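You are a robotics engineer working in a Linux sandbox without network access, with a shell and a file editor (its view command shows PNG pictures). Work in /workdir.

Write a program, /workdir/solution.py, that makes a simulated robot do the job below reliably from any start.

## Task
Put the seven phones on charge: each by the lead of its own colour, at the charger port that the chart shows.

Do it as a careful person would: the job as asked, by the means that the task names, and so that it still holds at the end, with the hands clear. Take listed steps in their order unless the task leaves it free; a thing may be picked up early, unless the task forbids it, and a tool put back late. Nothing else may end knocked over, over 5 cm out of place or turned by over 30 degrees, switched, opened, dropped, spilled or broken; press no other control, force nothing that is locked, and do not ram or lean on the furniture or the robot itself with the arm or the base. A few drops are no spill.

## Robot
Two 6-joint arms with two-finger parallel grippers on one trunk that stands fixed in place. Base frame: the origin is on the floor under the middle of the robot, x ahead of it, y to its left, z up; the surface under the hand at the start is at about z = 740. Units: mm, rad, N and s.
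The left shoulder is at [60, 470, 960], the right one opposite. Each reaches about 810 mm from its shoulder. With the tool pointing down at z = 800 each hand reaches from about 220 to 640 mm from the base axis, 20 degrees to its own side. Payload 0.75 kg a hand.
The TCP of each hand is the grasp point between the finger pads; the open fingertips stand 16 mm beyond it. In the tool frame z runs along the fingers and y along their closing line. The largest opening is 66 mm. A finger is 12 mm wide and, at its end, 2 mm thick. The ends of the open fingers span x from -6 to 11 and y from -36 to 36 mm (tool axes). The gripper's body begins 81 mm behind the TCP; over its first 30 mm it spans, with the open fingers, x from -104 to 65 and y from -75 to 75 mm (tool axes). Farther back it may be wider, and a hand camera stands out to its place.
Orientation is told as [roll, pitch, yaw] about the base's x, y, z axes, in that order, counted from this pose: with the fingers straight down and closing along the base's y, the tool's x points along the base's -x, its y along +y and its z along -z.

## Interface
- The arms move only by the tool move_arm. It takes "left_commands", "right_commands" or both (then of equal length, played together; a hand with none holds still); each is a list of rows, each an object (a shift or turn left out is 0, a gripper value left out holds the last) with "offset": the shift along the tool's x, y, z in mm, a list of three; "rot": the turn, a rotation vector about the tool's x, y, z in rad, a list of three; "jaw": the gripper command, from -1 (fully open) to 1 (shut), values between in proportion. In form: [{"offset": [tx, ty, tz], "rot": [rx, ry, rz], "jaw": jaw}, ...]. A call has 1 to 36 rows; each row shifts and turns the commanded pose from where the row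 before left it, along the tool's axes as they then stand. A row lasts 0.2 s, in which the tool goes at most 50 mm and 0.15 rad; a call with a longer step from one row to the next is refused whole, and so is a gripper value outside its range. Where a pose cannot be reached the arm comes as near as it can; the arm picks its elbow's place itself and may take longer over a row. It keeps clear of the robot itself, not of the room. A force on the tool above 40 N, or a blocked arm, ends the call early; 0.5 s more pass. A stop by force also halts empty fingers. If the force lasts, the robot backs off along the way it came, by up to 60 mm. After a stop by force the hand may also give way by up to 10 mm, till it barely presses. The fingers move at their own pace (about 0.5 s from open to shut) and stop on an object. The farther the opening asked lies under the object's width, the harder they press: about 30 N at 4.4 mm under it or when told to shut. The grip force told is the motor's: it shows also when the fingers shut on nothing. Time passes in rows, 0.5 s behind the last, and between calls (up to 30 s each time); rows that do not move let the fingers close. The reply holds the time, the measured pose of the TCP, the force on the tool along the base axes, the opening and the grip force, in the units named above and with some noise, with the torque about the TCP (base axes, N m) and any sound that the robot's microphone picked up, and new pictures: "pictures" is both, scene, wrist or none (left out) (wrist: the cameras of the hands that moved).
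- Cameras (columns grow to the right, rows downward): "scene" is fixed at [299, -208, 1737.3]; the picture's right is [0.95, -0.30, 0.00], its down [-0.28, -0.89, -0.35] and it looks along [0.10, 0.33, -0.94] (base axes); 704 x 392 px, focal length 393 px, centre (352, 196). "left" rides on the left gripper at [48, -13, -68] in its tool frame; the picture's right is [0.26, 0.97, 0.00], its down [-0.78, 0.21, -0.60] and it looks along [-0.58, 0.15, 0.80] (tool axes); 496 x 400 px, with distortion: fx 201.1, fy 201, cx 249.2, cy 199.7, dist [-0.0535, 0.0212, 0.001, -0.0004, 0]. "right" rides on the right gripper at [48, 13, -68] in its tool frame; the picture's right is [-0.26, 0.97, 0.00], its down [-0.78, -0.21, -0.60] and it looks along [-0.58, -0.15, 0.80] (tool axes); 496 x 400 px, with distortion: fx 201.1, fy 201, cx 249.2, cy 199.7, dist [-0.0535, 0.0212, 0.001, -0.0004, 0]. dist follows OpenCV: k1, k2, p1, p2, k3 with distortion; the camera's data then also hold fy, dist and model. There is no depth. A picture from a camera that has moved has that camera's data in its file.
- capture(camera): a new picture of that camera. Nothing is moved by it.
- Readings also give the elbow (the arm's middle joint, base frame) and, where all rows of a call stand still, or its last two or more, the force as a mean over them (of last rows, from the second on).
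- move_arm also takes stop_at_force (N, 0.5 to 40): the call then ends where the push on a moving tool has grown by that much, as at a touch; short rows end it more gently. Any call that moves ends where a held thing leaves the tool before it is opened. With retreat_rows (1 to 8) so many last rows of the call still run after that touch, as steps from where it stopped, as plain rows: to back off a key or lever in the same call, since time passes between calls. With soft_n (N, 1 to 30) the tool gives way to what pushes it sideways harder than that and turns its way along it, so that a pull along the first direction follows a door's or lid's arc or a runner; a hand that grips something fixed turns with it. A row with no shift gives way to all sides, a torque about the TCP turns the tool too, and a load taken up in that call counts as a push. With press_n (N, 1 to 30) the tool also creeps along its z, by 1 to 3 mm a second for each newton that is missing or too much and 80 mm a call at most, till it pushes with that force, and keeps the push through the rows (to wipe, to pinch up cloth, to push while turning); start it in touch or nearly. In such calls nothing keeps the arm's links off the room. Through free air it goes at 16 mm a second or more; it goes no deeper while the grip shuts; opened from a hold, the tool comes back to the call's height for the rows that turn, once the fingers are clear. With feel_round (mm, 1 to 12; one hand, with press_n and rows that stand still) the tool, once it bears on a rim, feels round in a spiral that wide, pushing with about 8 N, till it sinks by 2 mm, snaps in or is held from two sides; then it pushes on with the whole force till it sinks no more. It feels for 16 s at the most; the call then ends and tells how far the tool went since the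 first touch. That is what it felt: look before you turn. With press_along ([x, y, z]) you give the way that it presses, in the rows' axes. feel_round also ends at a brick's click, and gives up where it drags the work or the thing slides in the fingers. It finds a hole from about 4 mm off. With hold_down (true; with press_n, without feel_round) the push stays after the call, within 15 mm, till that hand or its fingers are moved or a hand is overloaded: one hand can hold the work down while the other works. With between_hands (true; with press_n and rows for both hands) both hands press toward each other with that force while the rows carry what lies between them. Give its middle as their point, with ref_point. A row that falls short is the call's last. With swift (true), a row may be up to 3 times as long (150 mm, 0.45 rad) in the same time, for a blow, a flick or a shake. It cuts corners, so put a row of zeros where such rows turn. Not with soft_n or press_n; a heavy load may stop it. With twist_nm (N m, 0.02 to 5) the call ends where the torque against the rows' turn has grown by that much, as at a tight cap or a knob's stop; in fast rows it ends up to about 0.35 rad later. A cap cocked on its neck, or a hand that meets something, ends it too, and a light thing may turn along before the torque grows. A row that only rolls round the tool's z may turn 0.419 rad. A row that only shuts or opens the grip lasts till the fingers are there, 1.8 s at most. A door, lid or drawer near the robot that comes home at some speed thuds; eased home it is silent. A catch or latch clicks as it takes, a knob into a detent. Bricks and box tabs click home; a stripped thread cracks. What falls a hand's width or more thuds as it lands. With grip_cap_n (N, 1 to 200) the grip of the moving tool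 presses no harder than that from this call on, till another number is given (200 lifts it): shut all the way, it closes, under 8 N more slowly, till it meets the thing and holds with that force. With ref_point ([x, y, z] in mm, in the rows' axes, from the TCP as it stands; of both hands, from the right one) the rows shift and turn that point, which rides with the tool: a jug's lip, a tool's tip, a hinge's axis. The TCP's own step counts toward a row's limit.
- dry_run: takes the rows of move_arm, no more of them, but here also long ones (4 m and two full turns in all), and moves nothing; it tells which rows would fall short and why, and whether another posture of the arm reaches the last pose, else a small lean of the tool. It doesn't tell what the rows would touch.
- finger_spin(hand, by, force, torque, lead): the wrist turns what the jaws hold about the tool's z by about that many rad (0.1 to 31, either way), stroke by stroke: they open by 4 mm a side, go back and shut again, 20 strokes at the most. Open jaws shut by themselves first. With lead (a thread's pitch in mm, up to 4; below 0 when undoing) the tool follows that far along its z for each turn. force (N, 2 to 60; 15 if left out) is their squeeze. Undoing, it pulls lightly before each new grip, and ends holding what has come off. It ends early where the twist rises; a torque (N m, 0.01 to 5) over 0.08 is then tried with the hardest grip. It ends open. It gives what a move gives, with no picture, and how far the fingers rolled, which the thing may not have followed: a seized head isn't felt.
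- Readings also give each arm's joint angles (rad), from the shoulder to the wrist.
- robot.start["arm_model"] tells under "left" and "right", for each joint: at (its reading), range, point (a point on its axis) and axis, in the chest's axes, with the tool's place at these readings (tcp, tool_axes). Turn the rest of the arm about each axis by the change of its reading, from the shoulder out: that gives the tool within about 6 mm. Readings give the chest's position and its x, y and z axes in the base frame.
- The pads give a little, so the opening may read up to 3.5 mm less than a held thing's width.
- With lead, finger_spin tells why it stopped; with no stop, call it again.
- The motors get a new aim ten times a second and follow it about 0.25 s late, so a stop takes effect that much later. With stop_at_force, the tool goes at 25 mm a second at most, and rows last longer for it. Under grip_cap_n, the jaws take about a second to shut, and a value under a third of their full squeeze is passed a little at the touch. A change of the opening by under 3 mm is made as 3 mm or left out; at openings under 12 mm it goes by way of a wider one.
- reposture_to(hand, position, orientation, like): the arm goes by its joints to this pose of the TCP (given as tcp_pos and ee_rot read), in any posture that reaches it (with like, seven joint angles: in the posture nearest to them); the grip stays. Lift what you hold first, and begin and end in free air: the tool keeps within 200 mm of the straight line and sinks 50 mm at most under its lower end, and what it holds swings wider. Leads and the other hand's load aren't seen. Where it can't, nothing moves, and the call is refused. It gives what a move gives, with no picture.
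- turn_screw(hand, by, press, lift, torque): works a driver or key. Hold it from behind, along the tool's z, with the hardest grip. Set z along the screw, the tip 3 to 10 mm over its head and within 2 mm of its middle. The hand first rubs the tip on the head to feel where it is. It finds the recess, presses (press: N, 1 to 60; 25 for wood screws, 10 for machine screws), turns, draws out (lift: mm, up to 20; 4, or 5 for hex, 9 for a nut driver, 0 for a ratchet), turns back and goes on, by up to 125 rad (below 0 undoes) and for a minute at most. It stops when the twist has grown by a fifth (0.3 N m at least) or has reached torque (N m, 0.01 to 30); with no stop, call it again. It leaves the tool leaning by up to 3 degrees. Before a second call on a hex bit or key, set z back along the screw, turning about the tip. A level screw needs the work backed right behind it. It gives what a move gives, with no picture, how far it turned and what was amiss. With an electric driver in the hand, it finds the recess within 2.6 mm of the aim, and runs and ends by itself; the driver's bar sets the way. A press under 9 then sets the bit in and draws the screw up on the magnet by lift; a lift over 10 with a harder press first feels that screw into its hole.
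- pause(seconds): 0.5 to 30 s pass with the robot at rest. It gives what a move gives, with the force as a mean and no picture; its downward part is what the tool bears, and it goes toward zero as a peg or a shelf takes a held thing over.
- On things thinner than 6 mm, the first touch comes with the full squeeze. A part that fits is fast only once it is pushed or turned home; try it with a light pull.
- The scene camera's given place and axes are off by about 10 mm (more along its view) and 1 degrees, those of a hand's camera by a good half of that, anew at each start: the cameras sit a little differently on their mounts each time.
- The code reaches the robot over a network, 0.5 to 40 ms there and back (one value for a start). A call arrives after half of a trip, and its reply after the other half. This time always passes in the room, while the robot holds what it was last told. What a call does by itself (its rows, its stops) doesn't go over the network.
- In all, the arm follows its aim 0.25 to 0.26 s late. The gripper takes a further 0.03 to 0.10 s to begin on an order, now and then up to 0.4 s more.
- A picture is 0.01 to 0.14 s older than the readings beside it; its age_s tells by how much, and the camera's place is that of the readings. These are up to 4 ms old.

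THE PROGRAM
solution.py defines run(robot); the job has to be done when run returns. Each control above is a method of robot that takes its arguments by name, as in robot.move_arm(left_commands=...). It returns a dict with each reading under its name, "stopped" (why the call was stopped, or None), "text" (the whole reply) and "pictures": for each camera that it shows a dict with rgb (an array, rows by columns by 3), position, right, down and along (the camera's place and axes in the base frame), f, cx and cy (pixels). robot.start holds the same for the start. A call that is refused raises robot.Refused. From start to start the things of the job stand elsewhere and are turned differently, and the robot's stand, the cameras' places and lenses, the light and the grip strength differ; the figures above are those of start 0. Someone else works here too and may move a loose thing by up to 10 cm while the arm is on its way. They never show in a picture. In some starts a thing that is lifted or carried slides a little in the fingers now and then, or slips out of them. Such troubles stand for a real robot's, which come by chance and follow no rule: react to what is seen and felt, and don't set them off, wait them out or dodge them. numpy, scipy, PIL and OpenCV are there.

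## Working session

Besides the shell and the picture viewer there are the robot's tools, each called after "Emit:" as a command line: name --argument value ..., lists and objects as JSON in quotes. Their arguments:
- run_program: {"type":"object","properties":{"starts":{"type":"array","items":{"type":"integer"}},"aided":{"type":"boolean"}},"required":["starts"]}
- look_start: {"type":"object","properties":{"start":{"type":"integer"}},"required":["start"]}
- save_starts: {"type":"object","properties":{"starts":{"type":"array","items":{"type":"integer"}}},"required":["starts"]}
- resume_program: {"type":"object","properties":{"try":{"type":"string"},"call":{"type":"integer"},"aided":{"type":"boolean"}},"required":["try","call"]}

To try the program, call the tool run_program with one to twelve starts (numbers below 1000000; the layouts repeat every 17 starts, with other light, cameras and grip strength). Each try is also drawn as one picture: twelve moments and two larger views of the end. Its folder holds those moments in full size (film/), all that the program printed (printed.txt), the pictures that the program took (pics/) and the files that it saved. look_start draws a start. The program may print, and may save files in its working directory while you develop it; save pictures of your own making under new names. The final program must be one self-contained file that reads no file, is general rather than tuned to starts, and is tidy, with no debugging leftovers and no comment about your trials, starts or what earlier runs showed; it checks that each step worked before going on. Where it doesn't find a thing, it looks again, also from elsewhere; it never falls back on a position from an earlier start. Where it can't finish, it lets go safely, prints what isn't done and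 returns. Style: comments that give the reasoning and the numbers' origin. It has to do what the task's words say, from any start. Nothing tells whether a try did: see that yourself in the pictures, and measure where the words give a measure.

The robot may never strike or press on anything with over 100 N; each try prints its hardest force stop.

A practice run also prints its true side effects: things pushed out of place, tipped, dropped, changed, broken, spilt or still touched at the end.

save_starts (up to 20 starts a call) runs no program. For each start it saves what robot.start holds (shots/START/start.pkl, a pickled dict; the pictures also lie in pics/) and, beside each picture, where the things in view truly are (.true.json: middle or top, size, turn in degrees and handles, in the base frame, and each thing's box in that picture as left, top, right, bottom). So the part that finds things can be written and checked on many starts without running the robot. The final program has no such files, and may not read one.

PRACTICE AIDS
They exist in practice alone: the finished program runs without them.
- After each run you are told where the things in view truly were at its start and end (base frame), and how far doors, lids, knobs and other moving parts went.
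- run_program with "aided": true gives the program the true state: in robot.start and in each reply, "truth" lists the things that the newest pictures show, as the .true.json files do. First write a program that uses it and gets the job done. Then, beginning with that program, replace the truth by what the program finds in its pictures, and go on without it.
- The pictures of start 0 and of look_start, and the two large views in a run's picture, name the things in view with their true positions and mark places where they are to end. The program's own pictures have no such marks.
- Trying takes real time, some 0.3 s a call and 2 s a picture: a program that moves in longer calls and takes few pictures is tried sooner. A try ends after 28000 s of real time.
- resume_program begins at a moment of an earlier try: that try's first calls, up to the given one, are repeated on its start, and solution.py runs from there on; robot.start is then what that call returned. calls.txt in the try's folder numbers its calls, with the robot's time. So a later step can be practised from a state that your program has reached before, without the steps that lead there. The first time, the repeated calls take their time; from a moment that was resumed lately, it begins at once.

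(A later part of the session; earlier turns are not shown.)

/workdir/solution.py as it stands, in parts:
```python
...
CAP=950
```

Emit:
run_program --starts '[0,1,2,4,5,6,7,9,10,11,12,13]' --aided true

```text
start 0: the program ran to its end; ended at 1289 s after 713 calls; force stops 3, the hardest at 40 N; side effects: none; picture: runs/021_start0/film.png
truly, at the start (base frame, mm): red lead middle [380.0, 347.0, 742.0]; wide red plug middle [493.0, 346.0, 744.0], turned -115.0 degrees; narrow red plug middle [472.0, 306.0, 744.0], turned -115.0 degrees; white lead middle [295.0, 398.0, 742.0]; wide white plug middle [402.0, 428.0, 744.0], turned -87.0 degrees; narrow white plug middle [402.0, 382.0, 744.0], turned -87.0 degrees; green lead middle [381.0, 35.0, 742.0]; wide green plug middle [484.0, 74.0, 744.0], turned -81.0 degrees; narrow green plug middle [489.0, 28.0, 744.0], turned -81.0 degrees; yellow lead middle [301.0, 229.0, 742.0]; wide yellow plug middle [411.0, 217.0, 744.0], turned -108.0 degrees; narrow yellow plug middle [394.0, 174.0, 744.0], turned -108.0 degrees; blue lead middle [283.0, -80.0, 742.0]; wide blue plug middle [388.0, -115.0, 744.0], turned -120.0 degrees; narrow blue plug middle [363.0, -153.0, 744.0], turned -120.0 degrees; purple lead middle [369.0, -70.0, 742.0]
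truly, at the end (base frame, mm): red lead middle [452.0, 278.0, 761.0]; wide red plug middle [500.0, 182.0, 760.0], turned -90.0 degrees; narrow red plug middle [550.0, 342.0, 795.0], turned -90.0 degrees; white lead middle [443.0, 282.0, 763.0]; wide white plug middle [500.0, 228.0, 760.0], turned -90.0 degrees; narrow white plug middle [550.0, 258.0, 795.0], turned -90.0 degrees; green lead middle [443.0, 130.0, 761.0]; wide green plug middle [500.0, 44.0, 760.0], turned -91.0 degrees; narrow green plug middle [550.0, 174.0, 795.0], turned -90.0 degrees; yellow lead middle [429.0, 86.0, 763.0]; wide yellow plug middle [500.0, 136.0, 760.0], turned -91.0 degrees; narrow yellow plug middle [550.0, 90.0, 795.0], turned -90.0 degrees; blue lead middle [428.0, 32.0, 758.0]; wide blue plug middle [500.0, 90.0, 760.0], turned -90.0 degrees; narrow blue plug middle [550.0, 7.0, 795.0], turned -94.0 degrees; purple lead middle [427.0, -47.0, 760.0]
All seven phones are on charge.

start 1: the program ran to its end; ended at 1768 s after 941 calls; force stops 4, the hardest at 50 N; side effects: none; picture: runs/021_start1/film.png
truly, at the start (base frame, mm): red lead middle [412.0, 334.0, 744.0]; wide red plug middle [520.0, 365.0, 744.0], turned -104.0 degrees; narrow red plug middle [506.0, 321.0, 744.0], turned -105.0 degrees; white lead middle [333.0, 344.0, 742.0]; wide white plug middle [427.0, 403.0, 744.0], turned -70.0 degrees; narrow white plug middle [440.0, 359.0, 744.0], turned -70.0 degrees; green lead middle [287.0, 57.0, 742.0]; wide green plug middle [388.0, 100.0, 744.0], turned -80.0 degrees; narrow green plug middle [395.0, 54.0, 744.0], turned -80.0 degrees; yellow lead middle [304.0, 218.0, 742.0]; wide yellow plug middle [412.0, 239.0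, 744.0], turned -91.0 degrees; narrow yellow plug middle [409.0, 193.0, 744.0], turned -91.0 degrees; blue lead middle [276.0, -42.0, 742.0]; wide blue plug middle [379.0, -81.0, 744.0], turned -123.0 degrees; narrow blue plug middle [352.0, -118.0, 744.0], turned -123.0 degrees; purple lead middle [371.0, 59.0, 746.0]
truly, at the end (base frame, mm): red lead middle [479.0, 228.0, 767.0]; wide red plug middle [500.0, 182.0, 759.0], turned -91.0 degrees; narrow red plug middle [549.0, 340.0, 795.0], turned -82.0 degrees; white lead middle [442.0, 281.0, 764.0]; wide white plug middle [500.0, 228.0, 760.0], turned -90.0 degrees; narrow white plug middle [550.0, 258.0, 796.0], turned -91.0 degrees; green lead middle [441.0, 126.0, 767.0]; wide green plug middle [500.0, 44.0, 760.0], turned -91.0 degrees; narrow green plug middle [550.0, 174.0, 796.0], turned -90.0 degrees; yellow lead middle [430.0, 84.0, 759.0]; wide yellow plug middle [500.0, 136.0, 760.0], turned -89.0 degrees; narrow yellow plug middle [550.0, 90.0, 795.0], turned -88.0 degrees; blue lead middle [430.0, 29.0, 757.0]; wide blue plug middle [500.0, 90.0, 760.0], turned -89.0 degrees; narrow blue plug middle [550.0, 6.0, 795.0], turned -91.0 degrees; purple lead middle [485.0, -14.0, 767.0]
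The narrow green plug: stopped in row 7 (right hand): the force on the tool passed its limit at 40 N (the readings are from after the stop); the commanded pose is now the measured one.
While laying the plug down, stopped in row 6 (right hand): the force on the tool passed its limit at 40 N (the readings are from after the stop); the commanded pose is now the measured one.
The narrow green plug: the fingers shut on nothing.
The narrow green plug: the fingers are 16.0 mm apart, which is not the plug's width.
The narrow green plug: the fingers shut on nothing.
The narrow green plug: the fingers are 16.0 mm apart, which is not the plug's width.
The narrow green plug: the fingers are 15.8 mm apart, which is not the plug's width.
The narrow green plug: its cord lies where no hand can take it.
The wide orange plug: stopped in row 4 (right hand): the force on the tool passed its limit at 50 N (the readings are from after the stop); the commanded pose is now the measured one.
All seven phones are on charge.

start 2: the program ran to its end; ended at 1991 s after 971 calls; force stops 1, the hardest at 46 N; side effects: ch blue lead is still touched; picture: runs/021_start2/film.png
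truly, at the start (base frame, mm): red lead middle [339.0, 298.0, 742.0]; wide red plug middle [449.0, 303.0, 744.0], turned -99.0 degrees; narrow red plug middle [440.0, 258.0, 744.0], turned -99.0 degrees; white lead middle [412.0, 377.0, 742.0]; wide white plug middle [485.0, 460.0, 744.0], turned -54.0 degrees; green lead middle [379.0, 160.0, 743.0]; wide green plug middle [488.0, 154.0, 744.0], turned -104.0 degrees; yellow lead middle [286.0, 169.0, 743.0]; wide yellow plug middle [395.0, 200.0, 744.0], turned -85.0 degrees; narrow yellow plug middle [390.0, 154.0, 744.0], turned -85.0 degrees; blue lead middle [305.0, -131.0, 742.0]; wide blue plug middle [401.0, -78.0, 744.0], turned -74.0 degrees; narrow blue plug middle [412.0, -123.0, 744.0], turned -74.0 degrees; purple lead middle [295.0, -28.0, 742.0]; wide purple plug middle [397.0, 12.0, 744.0], turned -81.0 degrees; narrow purple plug middle [402.0, -34.0, 744.0], turned -81.0 degrees
truly, at the end (base frame, mm): red lead middle [448.0, 275.0, 762.0]; wide red plug middle [500.0, 182.0, 760.0], turned -91.0 degrees; narrow red plug middle [550.0, 341.0, 796.0], turned -89.0 degrees; white lead middle [442.0, 281.0, 765.0]; wide white plug middle [500.0, 228.0, 760.0], turned -90.0 degrees; narrow white plug middle [550.0, 258.0, 795.0], turned -90.0 degrees; green lead middle [504.0, 101.0, 786.0]; wide green plug middle [500.0, 44.0, 760.0], turned -89.0 degrees; narrow green plug middle [550.0, 174.0, 795.0], turned -90.0 degrees; yellow lead middle [430.0, 83.0, 761.0]; wide yellow plug middle [500.0, 136.0, 760.0], turned -90.0 degrees; narrow yellow plug middle [550.0, 89.0, 795.0], turned -88.0 degrees; blue lead middle [301.0, -437.0, 936.0]; wide blue plug middle [278.0, -450.0, 835.0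], turned 54.0 degrees; narrow blue plug middle [323.0, -438.0, 864.0], turned -84.0 degrees; purple lead middle [425.0, -77.0, 769.0]
The narrow green plug: the fingers are 6.8 mm apart, which is not the plug's width.
The narrow purple plug: the fingers shut on nothing.
The narrow purple plug: the plug does not go in.
The wide blue plug: the plug is not where it was seen.
The wide blue plug: the plug lies where no hand can take it.
The wide blue plug: its cord lies where no hand can take it.
The wide blue plug: the plug is not where it was seen.
The wide blue plug: the plug is not where it was seen.
The wide blue plug: the plug is not where it was seen.
The wide blue plug: the plug is not where it was seen.
The wide blue plug: its cord lies where no hand can take it.
The narrow blue plug: the fingers are 1.8 mm apart, which is not the plug's width.
While laying the plug down, stopped in row 5 (right hand): the force on the tool passed its limit at 46 N (the readings are from after the stop); the commanded pose is now the measured one.
The narrow blue plug: the fingers are 16.1 mm apart, which is not the plug's width.
The narrow blue plug: the plug is not where it was seen.
The narrow blue plug: the plug is not where it was seen.
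The narrow blue plug: the plug lies where no hand can take it.
The narrow blue plug: the fingers shut on nothing.
The narrow blue plug: the fingers are too far forward for the plug to go home.
Not plugged in: the wide blue plug, the narrow blue plug, the narrow orange plug.

start 4: the program ran to its end; ended at 1895 s after 979 calls; force stops 3, the hardest at 52 N; side effects: none; picture: runs/021_start4/film.png
truly, at the start (base frame, mm): red lead middle [314.0, 288.0, 744.0]; wide red plug middle [409.0, 346.0, 745.0], turned -72.0 degrees; narrow red plug middle [423.0, 297.0, 744.0], turned -71.0 degrees; white lead middle [276.0, 388.0, 742.0]; wide white plug middle [347.0, 472.0, 744.0], turned -53.0 degrees; narrow white plug middle [374.0, 434.0, 744.0], turned -53.0 degrees; green lead middle [391.0, 71.0, 743.0]; wide green plug middle [470.0, 147.0, 744.0], turned -59.0 degrees; narrow green plug middle [492.0, 107.0, 744.0], turned -60.0 degrees; yellow lead middle [369.0, 282.0, 742.0]; wide yellow plug middle [471.0, 241.0, 744.0], turned -123.0 degrees; narrow yellow plug middle [444.0, 203.0, 744.0], turned -124.0 degrees; blue lead middle [285.0, -118.0, 742.0]; wide blue plug middle [370.0, -48.0, 744.0], turned -62.0 degrees; narrow blue plug middle [389.0, -89.0, 744.0], turned -62.0 degrees; purple lead middle [362.0, 37.0, 743.0]
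truly, at the end (base frame, mm): red lead middle [448.0, 325.0, 762.0]; wide red plug middle [500.0, 232.0, 760.0], turned -91.0 degrees; narrow red plug middle [550.0, 391.0, 795.0], turned -89.0 degrees; white lead middle [442.0, 332.0, 764.0]; wide white plug middle [500.0, 278.0, 760.0], turned -91.0 degrees; narrow white plug middle [550.0, 308.0, 795.0], turned -90.0 degrees; green lead middle [377.0, 123.0, 748.0]; wide green plug middle [500.0, 94.0, 760.0], turned -91.0 degrees; narrow green plug middle [345.0, 225.0, 746.0], turned -61.0 degrees; yellow lead middle [428.0, 136.0, 768.0]; wide yellow plug middle [501.0, 186.0, 760.0], turned -90.0 degrees; narrow yellow plug middle [550.0, 140.0, 795.0], turned -90.0 degrees; blue lead middle [429.0, 99.0, 757.0]; wide blue plug middle [500.0, 140.0, 760.0], turned -92.0 degrees; narrow blue plug middle [550.0, 56.0, 795.0], turned -89.0 degrees; purple lead middle [408.0, 87.0, 748.0]
The narrow green plug: the plug cannot be made out between the fingers.
The narrow green plug: the fingers are 13.9 mm apart, which is not the plug's width.
The narrow green plug: stopped in row 8 (left hand): the force on the tool passed its limit at 48 N (the readings are from after the stop); the commanded pose is now the measured one.
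The narrow green plug: the fingers are 13.9 mm apart, which is not the plug's width.
The narrow green plug: stopped in row 6 (left hand): the force on the tool passed its limit at 52 N (the readings are from after the stop); the commanded pose is now the measured one.
The narrow green plug: the fingers are 13.9 mm apart, which is not the plug's width.
The wide purple plug: stopped in row 4 (left hand): the force on the tool passed its limit at 46 N (the readings are from after the stop); the commanded pose is now the measured one.
The wide purple plug: the plug cannot be made out between the fingers.
The wide purple plug: that was the lead's other plug.
The wide purple plug: that was the lead's other plug.
The wide purple plug: the fingers shut on nothing.
The wide purple plug: the plug is not where it was seen.
Not plugged in: the narrow green plug, the wide purple plug, the narrow purple plug.

start 5: the program ran to its end; ended at 1903 s after 957 calls; force stops 7, the hardest at 49 N; side effects: none; picture: runs/021_start5/film.png
truly, at the start (base frame, mm): red lead middle [407.0, 319.0, 744.0]; wide red plug middle [498.0, 376.0, 744.0], turned -103.0 degrees; narrow red plug middle [486.0, 332.0, 744.0], turned -103.0 degrees; white lead middle [320.0, 286.0, 742.0]; wide white plug middle [417.0, 340.0, 744.0], turned -73.0 degrees; narrow white plug middle [428.0, 295.0, 744.0], turned -73.0 degrees; green lead middle [277.0, 87.0, 742.0]; wide green plug middle [387.0, 96.0, 744.0], turned -97.0 degrees; narrow green plug middle [378.0, 51.0, 744.0], turned -97.0 degrees; yellow lead middle [279.0, 150.0, 742.0]; wide yellow plug middle [386.0, 176.0, 744.0], turned -88.0 degrees; narrow yellow plug middle [385.0, 130.0, 744.0], turned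 -88.0 degrees; blue lead middle [376.0, -104.0, 742.0]; wide blue plug middle [481.0, -72.0, 744.0], turned -85.0 degrees; narrow blue plug middle [483.0, -118.0, 744.0], turned -85.0 degrees; purple lead middle [407.0, 50.0, 742.0]
truly, at the end (base frame, mm): red lead middle [456.0, 271.0, 758.0]; wide red plug middle [500.0, 182.0, 760.0], turned -91.0 degrees; narrow red plug middle [550.0, 341.0, 795.0], turned -87.0 degrees; white lead middle [446.0, 290.0, 759.0]; wide white plug middle [500.0, 228.0, 760.0], turned -90.0 degrees; narrow white plug middle [547.0, 261.0, 791.0], turned -100.0 degrees; green lead middle [458.0, 204.0, 770.0]; wide green plug middle [478.0, 128.0, 745.0], turned -177.0 degrees; narrow green plug middle [546.0, 174.0, 792.0], turned -91.0 degrees; yellow lead middle [439.0, 91.0, 756.0]; wide yellow plug middle [500.0, 136.0, 760.0], turned -90.0 degrees; narrow yellow plug middle [550.0, 90.0, 795.0], turned -91.0 degrees; blue lead middle [429.0, 25.0, 759.0]; wide blue plug middle [500.0, 89.0, 760.0], turned -88.0 degrees; narrow blue plug middle [550.0, 6.0, 795.0], turned -92.0 degrees; purple lead middle [385.0, -17.0, 757.0]
The narrow purple plug: the plug is not where it was seen.
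The narrow purple plug: the plug is not where it was seen.
The narrow purple plug: the fingers shut on nothing.
The narrow purple plug: the plug is not where it was seen.
The narrow purple plug: the fingers are 9.9 mm apart, which is not the plug's width.
The narrow purple plug: stopped in row 7 (right hand): the force on the tool passed its limit at 40 N (the readings are from after the stop); the commanded pose is now the measured one.
The narrow white plug: the fingers are 1.0 mm apart, which is not the plug's width.
The wide green plug: the plug is not to be seen.
The wide green plug: the fingers shut on nothing.
The wide green plug: the plug lies where no hand can take it.
The wide green plug: stopped in row 2 (left hand): the force on the tool passed its limit at 49 N (the readings are from after the stop); the commanded pose is now the measured one.
The wide green plug: the plug is not to be seen.
The wide green plug: stopped in row 3 (left hand): the force on the tool passed its limit at 49 N (the readings are from after the stop); the commanded pose is now the measured one.
The wide green plug: the plug lies where no hand can take it.
The wide green plug: stopped in row 4 (left hand): the force on the tool passed its limit at 49 N (the readings are from after the stop); the commanded pose is now the measured one.
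The wide green plug: the plug lies where no hand can take it.
The wide green plug: stopped in row 3 (left hand): the force on the tool passed its limit at 49 N (the readings are from after the stop); the commanded pose is now the measured one.
The wide green plug: the plug lies where no hand can take it.
The wide green plug: the fingers shut on nothing.
The wide orange plug: stopped in row 3 (right hand): the force on the tool passed its limit at 40 N (the readings are from after the stop); the commanded pose is now the measured one.
Not plugged in: the wide green plug, the narrow purple plug.

start 6: the program ran to its end; ended at 1727 s after 905 calls; force stops 0; side effects: none; picture: runs/021_start6/film.png
truly, at the start (base frame, mm): red lead middle [377.0, 193.0, 743.0]; wide red plug middle [484.0, 220.0, 744.0], turned -88.0 degrees; narrow red plug middle [482.0, 174.0, 744.0], turned -88.0 degrees; white lead middle [364.0, 414.0, 742.0]; wide white plug middle [462.0, 466.0, 744.0], turned -74.0 degrees; narrow white plug middle [472.0, 421.0, 744.0], turned -74.0 degrees; green lead middle [326.0, 59.0, 742.0]; wide green plug middle [431.0, 93.0, 744.0], turned -84.0 degrees; narrow green plug middle [434.0, 47.0, 744.0], turned -84.0 degrees; yellow lead middle [302.0, 206.0, 743.0]; wide yellow plug middle [411.0, 198.0, 745.0], turned -107.0 degrees; narrow yellow plug middle [396.0, 151.0, 744.0], turned -112.0 degrees; blue lead middle [411.0, -187.0, 746.0]; wide blue plug middle [513.0, -150.0, 744.0], turned -82.0 degrees; narrow blue plug middle [517.0, -196.0, 744.0], turned -82.0 degrees; purple lead middle [320.0, -63.0, 742.0]
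truly, at the end (base frame, mm): red lead middle [458.0, 250.0, 765.0]; wide red plug middle [500.0, 182.0, 760.0], turned -89.0 degrees; narrow red plug middle [550.0, 341.0, 795.0], turned -85.0 degrees; white lead middle [443.0, 282.0, 773.0]; wide white plug middle [500.0, 228.0, 760.0], turned -89.0 degrees; narrow white plug middle [550.0, 258.0, 795.0], turned -91.0 degrees; green lead middle [482.0, 117.0, 759.0]; wide green plug middle [500.0, 45.0, 760.0], turned -94.0 degrees; narrow green plug middle [550.0, 174.0, 795.0], turned -90.0 degrees; yellow lead middle [468.0, 168.0, 762.0]; wide yellow plug middle [499.0, 137.0, 761.0], turned -95.0 degrees; narrow yellow plug middle [550.0, 90.0, 795.0], turned -93.0 degrees; blue lead middle [434.0, 27.0, 765.0]; wide blue plug middle [500.0, 90.0, 760.0], turned -90.0 degrees; narrow blue plug middle [550.0, 7.0, 795.0], turned -93.0 degrees; purple lead middle [428.0, -84.0, 760.0]
The wide green plug: the plug is not to be seen.
The wide green plug: the fingers shut on nothing.
The wide green plug: the plug is not to be seen.
The wide green plug: the fingers shut on nothing.
The wide green plug: the plug is not to be seen.
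All seven phones are on charge.

start 7: the program ran to its end; ended at 1344 s after 737 calls; force stops 1, the hardest at 40 N; side effects: none; picture: runs/021_start7/film.png
truly, at the start (base frame, mm): red lead middle [273.0, 314.0, 742.0]; wide red plug middle [381.0, 294.0, 744.0], turned -113.0 degrees; narrow red plug middle [361.0, 252.0, 744.0], turned -113.0 degrees; white lead middle [389.0, 362.0, 742.0]; wide white plug middle [476.0, 430.0, 744.0], turned -64.0 degrees; narrow white plug middle [494.0, 388.0, 744.0], turned -64.0 degrees; green lead middle [348.0, 129.0, 742.0]; wide green plug middle [459.0, 124.0, 744.0], turned -104.0 degrees; narrow green plug middle [445.0, 80.0, 744.0], turned -104.0 degrees; yellow lead middle [264.0, 212.0, 743.0]; wide yellow plug middle [370.0, 177.0, 744.0], turned -120.0 degrees; narrow yellow plug middle [342.0, 139.0, 744.0], turned -119.0 degrees; blue lead middle [264.0, -111.0, 742.0]; wide blue plug middle [367.0, -72.0, 744.0], turned -81.0 degrees; narrow blue plug middle [371.0, -118.0, 744.0], turned -81.0 degrees; purple lead middle [333.0, -38.0, 742.0]
truly, at the end (base frame, mm): red lead middle [448.0, 274.0, 762.0]; wide red plug middle [500.0, 182.0, 760.0], turned -90.0 degrees; narrow red plug middle [550.0, 341.0, 795.0], turned -86.0 degrees; white lead middle [444.0, 282.0, 767.0]; wide white plug middle [500.0, 228.0, 760.0], turned -90.0 degrees; narrow white plug middle [550.0, 258.0, 796.0], turned -90.0 degrees; green lead middle [444.0, 129.0, 759.0]; wide green plug middle [500.0, 44.0, 760.0], turned -90.0 degrees; narrow green plug middle [550.0, 174.0, 795.0], turned -90.0 degrees; yellow lead middle [439.0, 91.0, 758.0]; wide yellow plug middle [500.0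, 136.0, 760.0], turned -91.0 degrees; narrow yellow plug middle [550.0, 90.0, 795.0], turned -91.0 degrees; blue lead middle [429.0, 29.0, 757.0]; wide blue plug middle [500.0, 90.0, 760.0], turned -90.0 degrees; narrow blue plug middle [550.0, 6.0, 794.0], turned -90.0 degrees; purple lead middle [485.0, -14.0, 763.0]
All seven phones are on charge.

start 9: the program ran to its end; ended at 1460 s after 802 calls; force stops 0; side effects: none; picture: runs/021_start9/film.png
truly, at the start (base frame, mm): red lead middle [283.0, 311.0, 742.0]; wide red plug middle [389.0, 282.0, 744.0], turned -117.0 degrees; narrow red plug middle [366.0, 242.0, 744.0], turned -117.0 degrees; white lead middle [397.0, 444.0, 742.0]; wide white plug middle [505.0, 420.0, 744.0], turned -114.0 degrees; narrow white plug middle [484.0, 379.0, 744.0], turned -114.0 degrees; green lead middle [298.0, 120.0, 743.0]; wide green plug middle [407.0, 99.0, 744.0], turned -113.0 degrees; narrow green plug middle [387.0, 58.0, 744.0], turned -113.0 degrees; yellow lead middle [340.0, 195.0, 742.0]; wide yellow plug middle [450.0, 206.0, 744.0], turned -97.0 degrees; narrow yellow plug middle [442.0, 160.0, 744.0], turned -97.0 degrees; blue lead middle [382.0, -2.0, 742.0]; wide blue plug middle [483.0, -45.0, 744.0], turned -125.0 degrees; narrow blue plug middle [455.0, -81.0, 744.0], turned -125.0 degrees; purple lead middle [367.0, 114.0, 742.0]
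truly, at the end (base frame, mm): red lead middle [448.0, 275.0, 762.0]; wide red plug middle [500.0, 182.0, 760.0], turned -90.0 degrees; narrow red plug middle [550.0, 342.0, 796.0], turned -89.0 degrees; white lead middle [442.0, 282.0, 765.0]; wide white plug middle [500.0, 228.0, 760.0], turned -90.0 degrees; narrow white plug middle [550.0, 258.0, 796.0], turned -90.0 degrees; green lead middle [451.0, 129.0, 757.0]; wide green plug middle [500.0, 45.0, 760.0], turned -93.0 degrees; narrow green plug middle [550.0, 173.0, 795.0], turned -88.0 degrees; yellow lead middle [430.0, 83.0, 761.0]; wide yellow plug middle [500.0, 136.0, 760.0], turned -90.0 degrees; narrow yellow plug middle [550.0, 90.0, 795.0], turned -88.0 degrees; blue lead middle [441.0, 4.0, 760.0]; wide blue plug middle [500.0, 89.0, 760.0], turned -88.0 degrees; narrow blue plug middle [550.0, 5.0, 795.0], turned -87.0 degrees; purple lead middle [431.0, -90.0, 761.0]
The narrow blue plug: the plug cannot be made out between the fingers.
All seven phones are on charge.

start 10: the program ran to its end; ended at 1374 s after 750 calls; force stops 1, the hardest at 40 N; side effects: none; picture: runs/021_start10/film.png
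truly, at the start (base frame, mm): red lead middle [363.0, 332.0, 742.0]; wide red plug middle [473.0, 332.0, 744.0], turned -102.0 degrees; narrow red plug middle [461.0, 288.0, 744.0], turned -102.0 degrees; white lead middle [427.0, 419.0, 742.0]; narrow white plug middle [533.0, 400.0, 744.0], turned -88.0 degrees; green lead middle [367.0, 113.0, 742.0]; wide green plug middle [476.0, 96.0, 744.0], turned -111.0 degrees; narrow green plug middle [458.0, 54.0, 744.0], turned -111.0 degrees; yellow lead middle [350.0, 248.0, 742.0]; wide yellow plug middle [455.0, 215.0, 744.0], turned -120.0 degrees; narrow yellow plug middle [430.0, 176.0, 744.0], turned -120.0 degrees; blue lead middle [367.0, -112.0, 742.0]; wide blue plug middle [476.0, -101.0, 744.0], turned -97.0 degrees; narrow blue plug middle [469.0, -146.0, 744.0], turned -97.0 degrees; purple lead middle [355.0, -32.0, 742.0]; wide purple plug middle [461.0, 0.0, 744.0], turned -85.0 degrees
truly, at the end (base frame, mm): red lead middle [448.0, 273.0, 766.0]; wide red plug middle [500.0, 182.0, 760.0], turned -90.0 degrees; narrow red plug middle [550.0, 342.0, 795.0], turned -89.0 degrees; white lead middle [437.0, 277.0, 761.0]; wide white plug middle [500.0, 228.0, 760.0], turned -91.0 degrees; narrow white plug middle [550.0, 258.0, 795.0], turned -90.0 degrees; green lead middle [457.0, 129.0, 760.0]; wide green plug middle [500.0, 44.0, 760.0], turned -92.0 degrees; narrow green plug middle [550.0, 174.0, 796.0], turned -91.0 degrees; yellow lead middle [430.0, 84.0, 760.0]; wide yellow plug middle [500.0, 136.0, 760.0], turned -90.0 degrees; narrow yellow plug middle [550.0, 90.0, 795.0], turned -90.0 degrees; blue lead middle [455.0, 11.0, 754.0]; wide blue plug middle [500.0, 90.0, 760.0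], turned -92.0 degrees; narrow blue plug middle [550.0, 7.0, 796.0], turned -92.0 degrees; purple lead middle [470.0, -1.0, 771.0]
The narrow blue plug: stopped in row 3 (right hand): the force on the tool passed its limit at 40 N (the readings are from after the stop); the commanded pose is now the measured one.
All seven phones are on charge.

start 11: the program ran to its end; ended at 1407 s after 789 calls; force stops 4, the hardest at 40 N; side effects: none; picture: runs/021_start11/film.png
truly, at the start (base frame, mm): red lead middle [245.0, 255.0, 742.0]; wide red plug middle [320.0, 335.0, 744.0], turned -56.0 degrees; narrow red plug middle [345.0, 295.0, 744.0], turned -56.0 degrees; white lead middle [344.0, 435.0, 742.0]; wide white plug middle [423.0, 512.0, 744.0], turned -58.0 degrees; narrow white plug middle [446.0, 472.0, 744.0], turned -58.0 degrees; green lead middle [325.0, 171.0, 742.0]; wide green plug middle [436.0, 166.0, 744.0], turned -105.0 degrees; narrow green plug middle [422.0, 122.0, 744.0], turned -105.0 degrees; yellow lead middle [367.0, 298.0, 744.0]; wide yellow plug middle [461.0, 263.0, 744.0], turned -123.0 degrees; narrow yellow plug middle [433.0, 226.0, 744.0], turned -123.0 degrees; blue lead middle [352.0, -109.0, 742.0]; wide blue plug middle [433.0, -35.0, 744.0], turned -60.0 degrees; narrow blue plug middle [454.0, -76.0, 744.0], turned -60.0 degrees; purple lead middle [358.0, 58.0, 742.0]
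truly, at the end (base frame, mm): red lead middle [448.0, 324.0, 762.0]; wide red plug middle [500.0, 232.0, 760.0], turned -90.0 degrees; narrow red plug middle [550.0, 391.0, 796.0], turned -88.0 degrees; white lead middle [442.0, 332.0, 764.0]; wide white plug middle [500.0, 278.0, 760.0], turned -91.0 degrees; narrow white plug middle [550.0, 308.0, 795.0], turned -90.0 degrees; green lead middle [448.0, 179.0, 758.0]; wide green plug middle [500.0, 95.0, 760.0], turned -94.0 degrees; narrow green plug middle [550.0, 224.0, 795.0], turned -90.0 degrees; yellow lead middle [433.0, 151.0, 760.0]; wide yellow plug middle [500.0, 186.0, 760.0], turned -89.0 degrees; narrow yellow plug middle [550.0, 140.0, 795.0], turned -90.0 degrees; blue lead middle [457.0, 53.0, 757.0]; wide blue plug middle [500.0, 140.0, 760.0], turned -89.0 degrees; narrow blue plug middle [550.0, 57.0, 796.0], turned -95.0 degrees; purple lead middle [432.0, -45.0, 760.0]
All seven phones are on charge.

start 12: the program ran to its end; ended at 1872 s after 977 calls; force stops 1, the hardest at 40 N; side effects: none; picture: runs/021_start12/film.png
truly, at the start (base frame, mm): red lead middle [252.0, 260.0, 742.0]; wide red plug middle [359.0, 284.0, 744.0], turned -90.0 degrees; narrow red plug middle [357.0, 238.0, 744.0], turned -90.0 degrees; white lead middle [333.0, 421.0, 742.0]; wide white plug middle [443.0, 435.0, 744.0], turned -95.0 degrees; narrow white plug middle [436.0, 390.0, 744.0], turned -95.0 degrees; green lead middle [275.0, 135.0, 742.0]; wide green plug middle [380.0, 170.0, 744.0], turned -84.0 degrees; narrow green plug middle [383.0, 124.0, 744.0], turned -84.0 degrees; yellow lead middle [371.0, 187.0, 743.0]; wide yellow plug middle [474.0,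 221.0, 744.0], turned -84.0 degrees; narrow yellow plug middle [477.0, 175.0, 744.0], turned -84.0 degrees; blue lead middle [298.0, -40.0, 743.0]; wide blue plug middle [408.0, -37.0, 745.0], turned -98.0 degrees; narrow blue plug middle [398.0, -80.0, 744.0], turned -101.0 degrees; purple lead middle [338.0, 11.0, 743.0]
truly, at the end (base frame, mm): red lead middle [433.0, 318.0, 776.0]; wide red plug middle [500.0, 232.0, 760.0], turned -91.0 degrees; narrow red plug middle [550.0, 392.0, 796.0], turned -89.0 degrees; white lead middle [374.0, 325.0, 759.0]; wide white plug middle [500.0, 278.0, 760.0], turned -90.0 degrees; narrow white plug middle [430.0, 422.0, 747.0], turned 32.0 degrees; green lead middle [404.0, 298.0, 752.0]; wide green plug middle [369.0, 370.0, 750.0], turned -46.0 degrees; narrow green plug middle [397.0, 277.0, 748.0], turned -135.0 degrees; yellow lead middle [453.0, 216.0, 763.0]; wide yellow plug middle [500.0, 186.0, 760.0], turned -88.0 degrees; narrow yellow plug middle [549.0, 142.0, 795.0], turned -97.0 degrees; blue lead middle [454.0, 91.0, 774.0]; wide blue plug middle [500.0, 140.0, 760.0], turned -91.0 degrees; narrow blue plug middle [550.0, 56.0, 796.0], turned -89.0 degrees; purple lead middle [446.0, 26.0, 761.0]
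The narrow green plug: the fingers shut on nothing.
The wide purple plug: the plug is not where it was seen.
The wide purple plug: the plug is not where it was seen.
The wide blue plug: the plug cannot be made out between the fingers.
The narrow blue plug: the fingers are 7.0 mm apart, which is not the plug's width.
The narrow yellow plug: the plug is not to be seen.
The narrow yellow plug: the fingers are 13.7 mm apart, which is not the plug's width.
The narrow green plug: the plug is not where it was seen.
The narrow green plug: the plug is not where it was seen.
The narrow green plug: the fingers are 7.0 mm apart, which is not the plug's width.
The narrow green plug: the fingers are 15.8 mm apart, which is not the plug's width.
The narrow green plug: its cord lies where no hand can take it.
The narrow green plug: the fingers are 15.8 mm apart, which is not the plug's width.
The narrow green plug: the fingers are 15.8 mm apart, which is not the plug's width.
The narrow red plug: the plug lies where no hand can take it.
Not plugged in: the narrow white plug, the wide green plug, the narrow green plug, the wide orange plug, the narrow orange plug.

start 13: the program ran to its end; ended at 1795 s after 917 calls; force stops 0; side effects: none; picture: runs/021_start13/film.png
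truly, at the start (base frame, mm): red lead middle [375.0, 221.0, 742.0]; wide red plug middle [468.0, 280.0, 744.0], turned -70.0 degrees; narrow red plug middle [482.0, 236.0, 744.0], turned -70.0 degrees; white lead middle [438.0, 304.0, 742.0]; wide white plug middle [530.0, 364.0, 744.0], turned -68.0 degrees; narrow white plug middle [545.0, 320.0, 744.0], turned -68.0 degrees; green lead middle [381.0, 18.0, 742.0]; wide green plug middle [481.0, 56.0, 744.0], turned -84.0 degrees; narrow green plug middle [492.0, 11.0, 744.0], turned -81.0 degrees; yellow lead middle [308.0, 117.0, 742.0]; wide yellow plug middle [391.0, 189.0, 744.0], turned -61.0 degrees; narrow yellow plug middle [412.0, 148.0, 744.0], turned -61.0 degrees; blue lead middle [287.0, -60.0, 742.0]; wide blue plug middle [394.0, -69.0, 744.0], turned -107.0 degrees; narrow blue plug middle [383.0, -113.0, 744.0], turned -109.0 degrees; purple lead middle [285.0, 23.0, 744.0]
truly, at the end (base frame, mm): red lead middle [444.0, 276.0, 763.0]; wide red plug middle [500.0, 183.0, 760.0], turned -92.0 degrees; narrow red plug middle [550.0, 342.0, 796.0], turned -91.0 degrees; white lead middle [433.0, 272.0, 763.0]; wide white plug middle [500.0, 228.0, 760.0], turned -90.0 degrees; narrow white plug middle [550.0, 258.0, 795.0], turned -91.0 degrees; green lead middle [436.0, 115.0, 770.0]; wide green plug middle [500.0, 44.0, 760.0], turned -91.0 degrees; narrow green plug middle [550.0, 173.0, 795.0], turned -88.0 degrees; yellow lead middle [440.0, 91.0, 755.0]; wide yellow plug middle [500.0, 136.0, 760.0], turned -90.0 degrees; narrow yellow plug middle [550.0, 90.0, 796.0], turned -91.0 degrees; blue lead middle [430.0, 19.0, 760.0]; wide blue plug middle [500.0, 90.0, 760.0], turned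 -89.0 degrees; narrow blue plug middle [550.0, 6.0, 795.0], turned -92.0 degrees; purple lead middle [491.0, -24.0, 761.0]
The narrow white plug: the plug is not where it was seen.
The narrow red plug: the plug is not to be seen.
The narrow red plug: the fingers shut on nothing.
The narrow red plug: the plug is not to be seen.
The narrow red plug: its cord lies where no hand can take it.
The narrow red plug: the plug is not to be seen.
The narrow red plug: the fingers are 7.0 mm apart, which is not the plug's width.
The narrow purple plug: the plug cannot be made out between the fingers.
All seven phones are on charge.
```

```bash
cd /workdir
cat dev/ov.py dev/over.py; cat > dev/sum.py <<'E'
import sys,glob
for name in sys.argv[1:]:
  for run in sorted(glob.glob('/workdir/runs/'+name.replace('_','_start')+('' if '_' in name else '*'))):
    out=[]
    for l in open(run+'/notes.txt'):
        w=l.split()
        if len(w)<3: continue
        if w[1]=='=====':
            if w[2]=='survey': out.append('|')
            elif w[2] in('room','tug'): out.append(f'{w[0][1:]}{w[2].upper()}:{w[3][0]}{w[4][0]}')
            else: out.append(f'{w[0][1:]}{w[2][0]}{w[3][0]}')
        elif w[1]=='shift': out[-1]+='~'
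        elif w[1]=='TROUBLE': out[-1]+='!'
    print(run.split('/')[-1].replace('start',''),' '.join(out));print()
E
python dev/sum.py 021
```

```text
import sys,glob,cv2,numpy as np
# cols scale run:call,call ...   (first overview at or after each call)
cols=int(sys.argv[1]);sc=float(sys.argv[2]);ims=[]
for a in sys.argv[3:]:
    r,cs=a.split(':');fs=sorted(glob.glob('/workdir/runs/'+r.replace('_','_start')+'/over/*.png'))
    for c in cs.split(','):
        f=next((f for f in fs if int(f[-8:-4])>=int(c)),fs[-1]);im=cv2.imread(f)[:480];cv2.putText(im,r,(3,470),0,1,(255,255,255),2)
        ims.append(cv2.resize(im,None,fx=sc,fy=sc,interpolation=cv2.INTER_AREA))
while len(ims)%cols: ims.append(np.zeros_like(ims[0]))
cv2.imwrite('/workdir/v/a.png',np.vstack([np.hstack(ims[i:i+cols]) for i in range(0,len(ims),cols)]))
import sys,glob,cv2,numpy as np
run=glob.glob('/workdir/runs/'+sys.argv[1].replace('_','_start'))[0]
a,b=(int(sys.argv[2]),int(sys.argv[3])) if len(sys.argv)>3 else (0,9999)
cols=int(sys.argv[4]) if len(sys.argv)>4 else 3;sc=float(sys.argv[5]) if len(sys.argv)>5 else .6
ims=[cv2.resize(cv2.imread(f),None,fx=sc,fy=sc,interpolation=cv2.INTER_AREA) for f in sorted(glob.glob(run+'/over/*.png')) if a<=int(f.split('/')[-1][:4])<=b]
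while len(ims)%cols: ims.append(np.zeros_like(ims[0]))
cv2.imwrite('/workdir/v/a.png',np.vstack([np.hstack(ims[i:i+cols]) for i in range(0,len(ims),cols)]))
021_0 | 29rw 69rn | 117ROOM:gn~ 136gw 174gn | 218pw 254pn | 300bw 335bn | 451yn 489yw | 534ww 579wn | 624ow 660on |

021_1 | 29rw 68rn | 114ROOM:bw~ 132pn 178pn 216pw | 264gw 303gn~! 319gn~! 337TUG:gn 350gn! 366gn! 379TUG:gn 392gn! 409gn! 425TUG:gn! | 440ROOM:gn~ 459bw 496bn | 545yn 584yw | 632ww 670wn | 716ow! 720ow 757on | 802gw 840gn | 895rw |

021_10 | 35pn 69pw | 115ROOM:gn~ 133gw 170gn | 214bw~ 230bw~ 246bw~ 262bw 300bn! 337bn | 385yn 443yw | 490rw 529rn | 578ww 617wn | 663ow 698on |

021_11 | 28gw 65gn~ 81gn | 127bw~ 143bw 181bn | 225yn 260yw | 307rw 346rn | 398ww 436wn | 482pn 517pw | 567ow~ 583ow~ 599ow 707on |

021_12 | 28gw 64gn~! 76gn | 121ROOM:bw~ 138pn 175pn 282pw~! 291pw~! 307TUG:pw 319pw | 363bw! 382bw 423bn 465bn! 483bn | 526yw 564yn! 575TUG:yn 588yn! 628yn | 679gn~! 687gn! 703TUG:gn 715gn! 735gn! 756TUG:gn! 757gn! 776gn! 792TUG:gn | 818rw 857rn! 868TUG:rn 881rn | 930ww |

021_13 | 47rw 85rn | 130ww~ 147ww 184wn~! 199wn | 259yn 294yw | 343rn! 354TUG:rn! 366rn! 377TUG:rn! 379rn! 390TUG:rn 403rn! 430rn | 476gw 512gn | 560ROOM:bw~ 577pn! 596pn 633pw~ 650pw | 715ow 753on | 822bw 861bn |

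021_2 | 45gw 82gn! 98gn | 142rw 181rn | 227ww 263wn | 307bw~ 323bw 361bn | 409yn 445yw | 489pn! 503pn! 620TUG:pn 632pn 668pw | 723bw~! 737bw! 750TUG:bw! 752bw~! 757bw~! 766TUG:bw 778bw~! 796bw~! 801TUG:bw! 804bn! 825bn! 846TUG:bn 858bn~! 863bn~! 868TUG:bn 880bn! 881TUG:bn! 891bn! | 923ow |

021_4 | 28ROOM:gn~ 47gw 85gn! 103gn! 121TUG:gn 133gn! 135gn! 151TUG:gn 163gn! 165gn! 183TUG:gn | 205pn~ 222pn 258pw~! 266pw~ 283pw! 353TUG:pw 365pw! 378pw! 400TUG:pw! 411pw! | 447bw~ 463bw 499bn | 545ROOM:gn~ 563yn 599yw | 644rw 682rn | 729ww 767wn | 810ow~ 826ow~ 842ow 882on | 931gw |

021_5 | 29ROOM:bw~ 46pn~ 63pn! 70pn~! 88TUG:pn! 100pn~! 118pn! 146TUG:pn 158pn! 161pw | 211rw 250rn | 299ww 338wn! 350wn | 397gw 432gn 477gn | 492yw 529yn | 574gw! 587TUG:gw! 597gw! 609TUG:gw! 615gw! 626TUG:gw! 632gw! 643TUG:gw! 649gw! 651TUG:gw! 657gw! 668TUG:gw! | 690bw~ 706bw 748bn | 794ow 853ow! 881ow 909on |

021_6 | 29ROOM:rn~ 47rw 86rn | 131gw 170gn | 239gw! 251TUG:gw! 261gw! 273TUG:gw! 283gw! 295TUG:gw 307gw | 358ww 395wn | 440gn | 483pw 521pn | 568bw~ 584bw~ 600bw 635bn | 687yn 723yw | 771ow 807on | 862gw |

021_7 | 29rw 68rn | 122ww 164wn | 210gw 247gn | 292yw 330yn | 373pn 409pw | 455bw~ 471bw 511bn | 556ow 594on | 646gw | 693ow |

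021_9 | 35ROOM:bw~ 53pn~ 69pn 106pw~ 123pw | 170gw 207gn | 253bw 316bn! 336bn 383bn | 430yn 468yw | 514rw 553rn | 604ww 645wn | 691ow 730on |
```

```bash
cd /workdir; wc -l src/*.py; ls; ls runs | tail -30
```

```text
  208 src/a_geom.py
  165 src/b_station.py
   52 src/c_hand.py
  234 src/c_plugs.py
   49 src/c_tags.py
  264 src/d_arm.py
  179 src/e_hold.py
  566 src/f_job.py
   22 src/g_run.py
 1739 total
dev
old
pics
runs
shots
solution.py
src
start0
v
011_start8
012_start8
013_start8
014_start8
015_start8
016_start8
017_start8
018_start8
019_start3
019_start8
020_start0
020_start1
020_start2
020_start3
020_start4
020_start5
020_start6
020_start8
021_start0
021_start1
021_start10
021_start11
021_start12
021_start13
021_start2
021_start4
021_start5
021_start6
021_start7
021_start9
```

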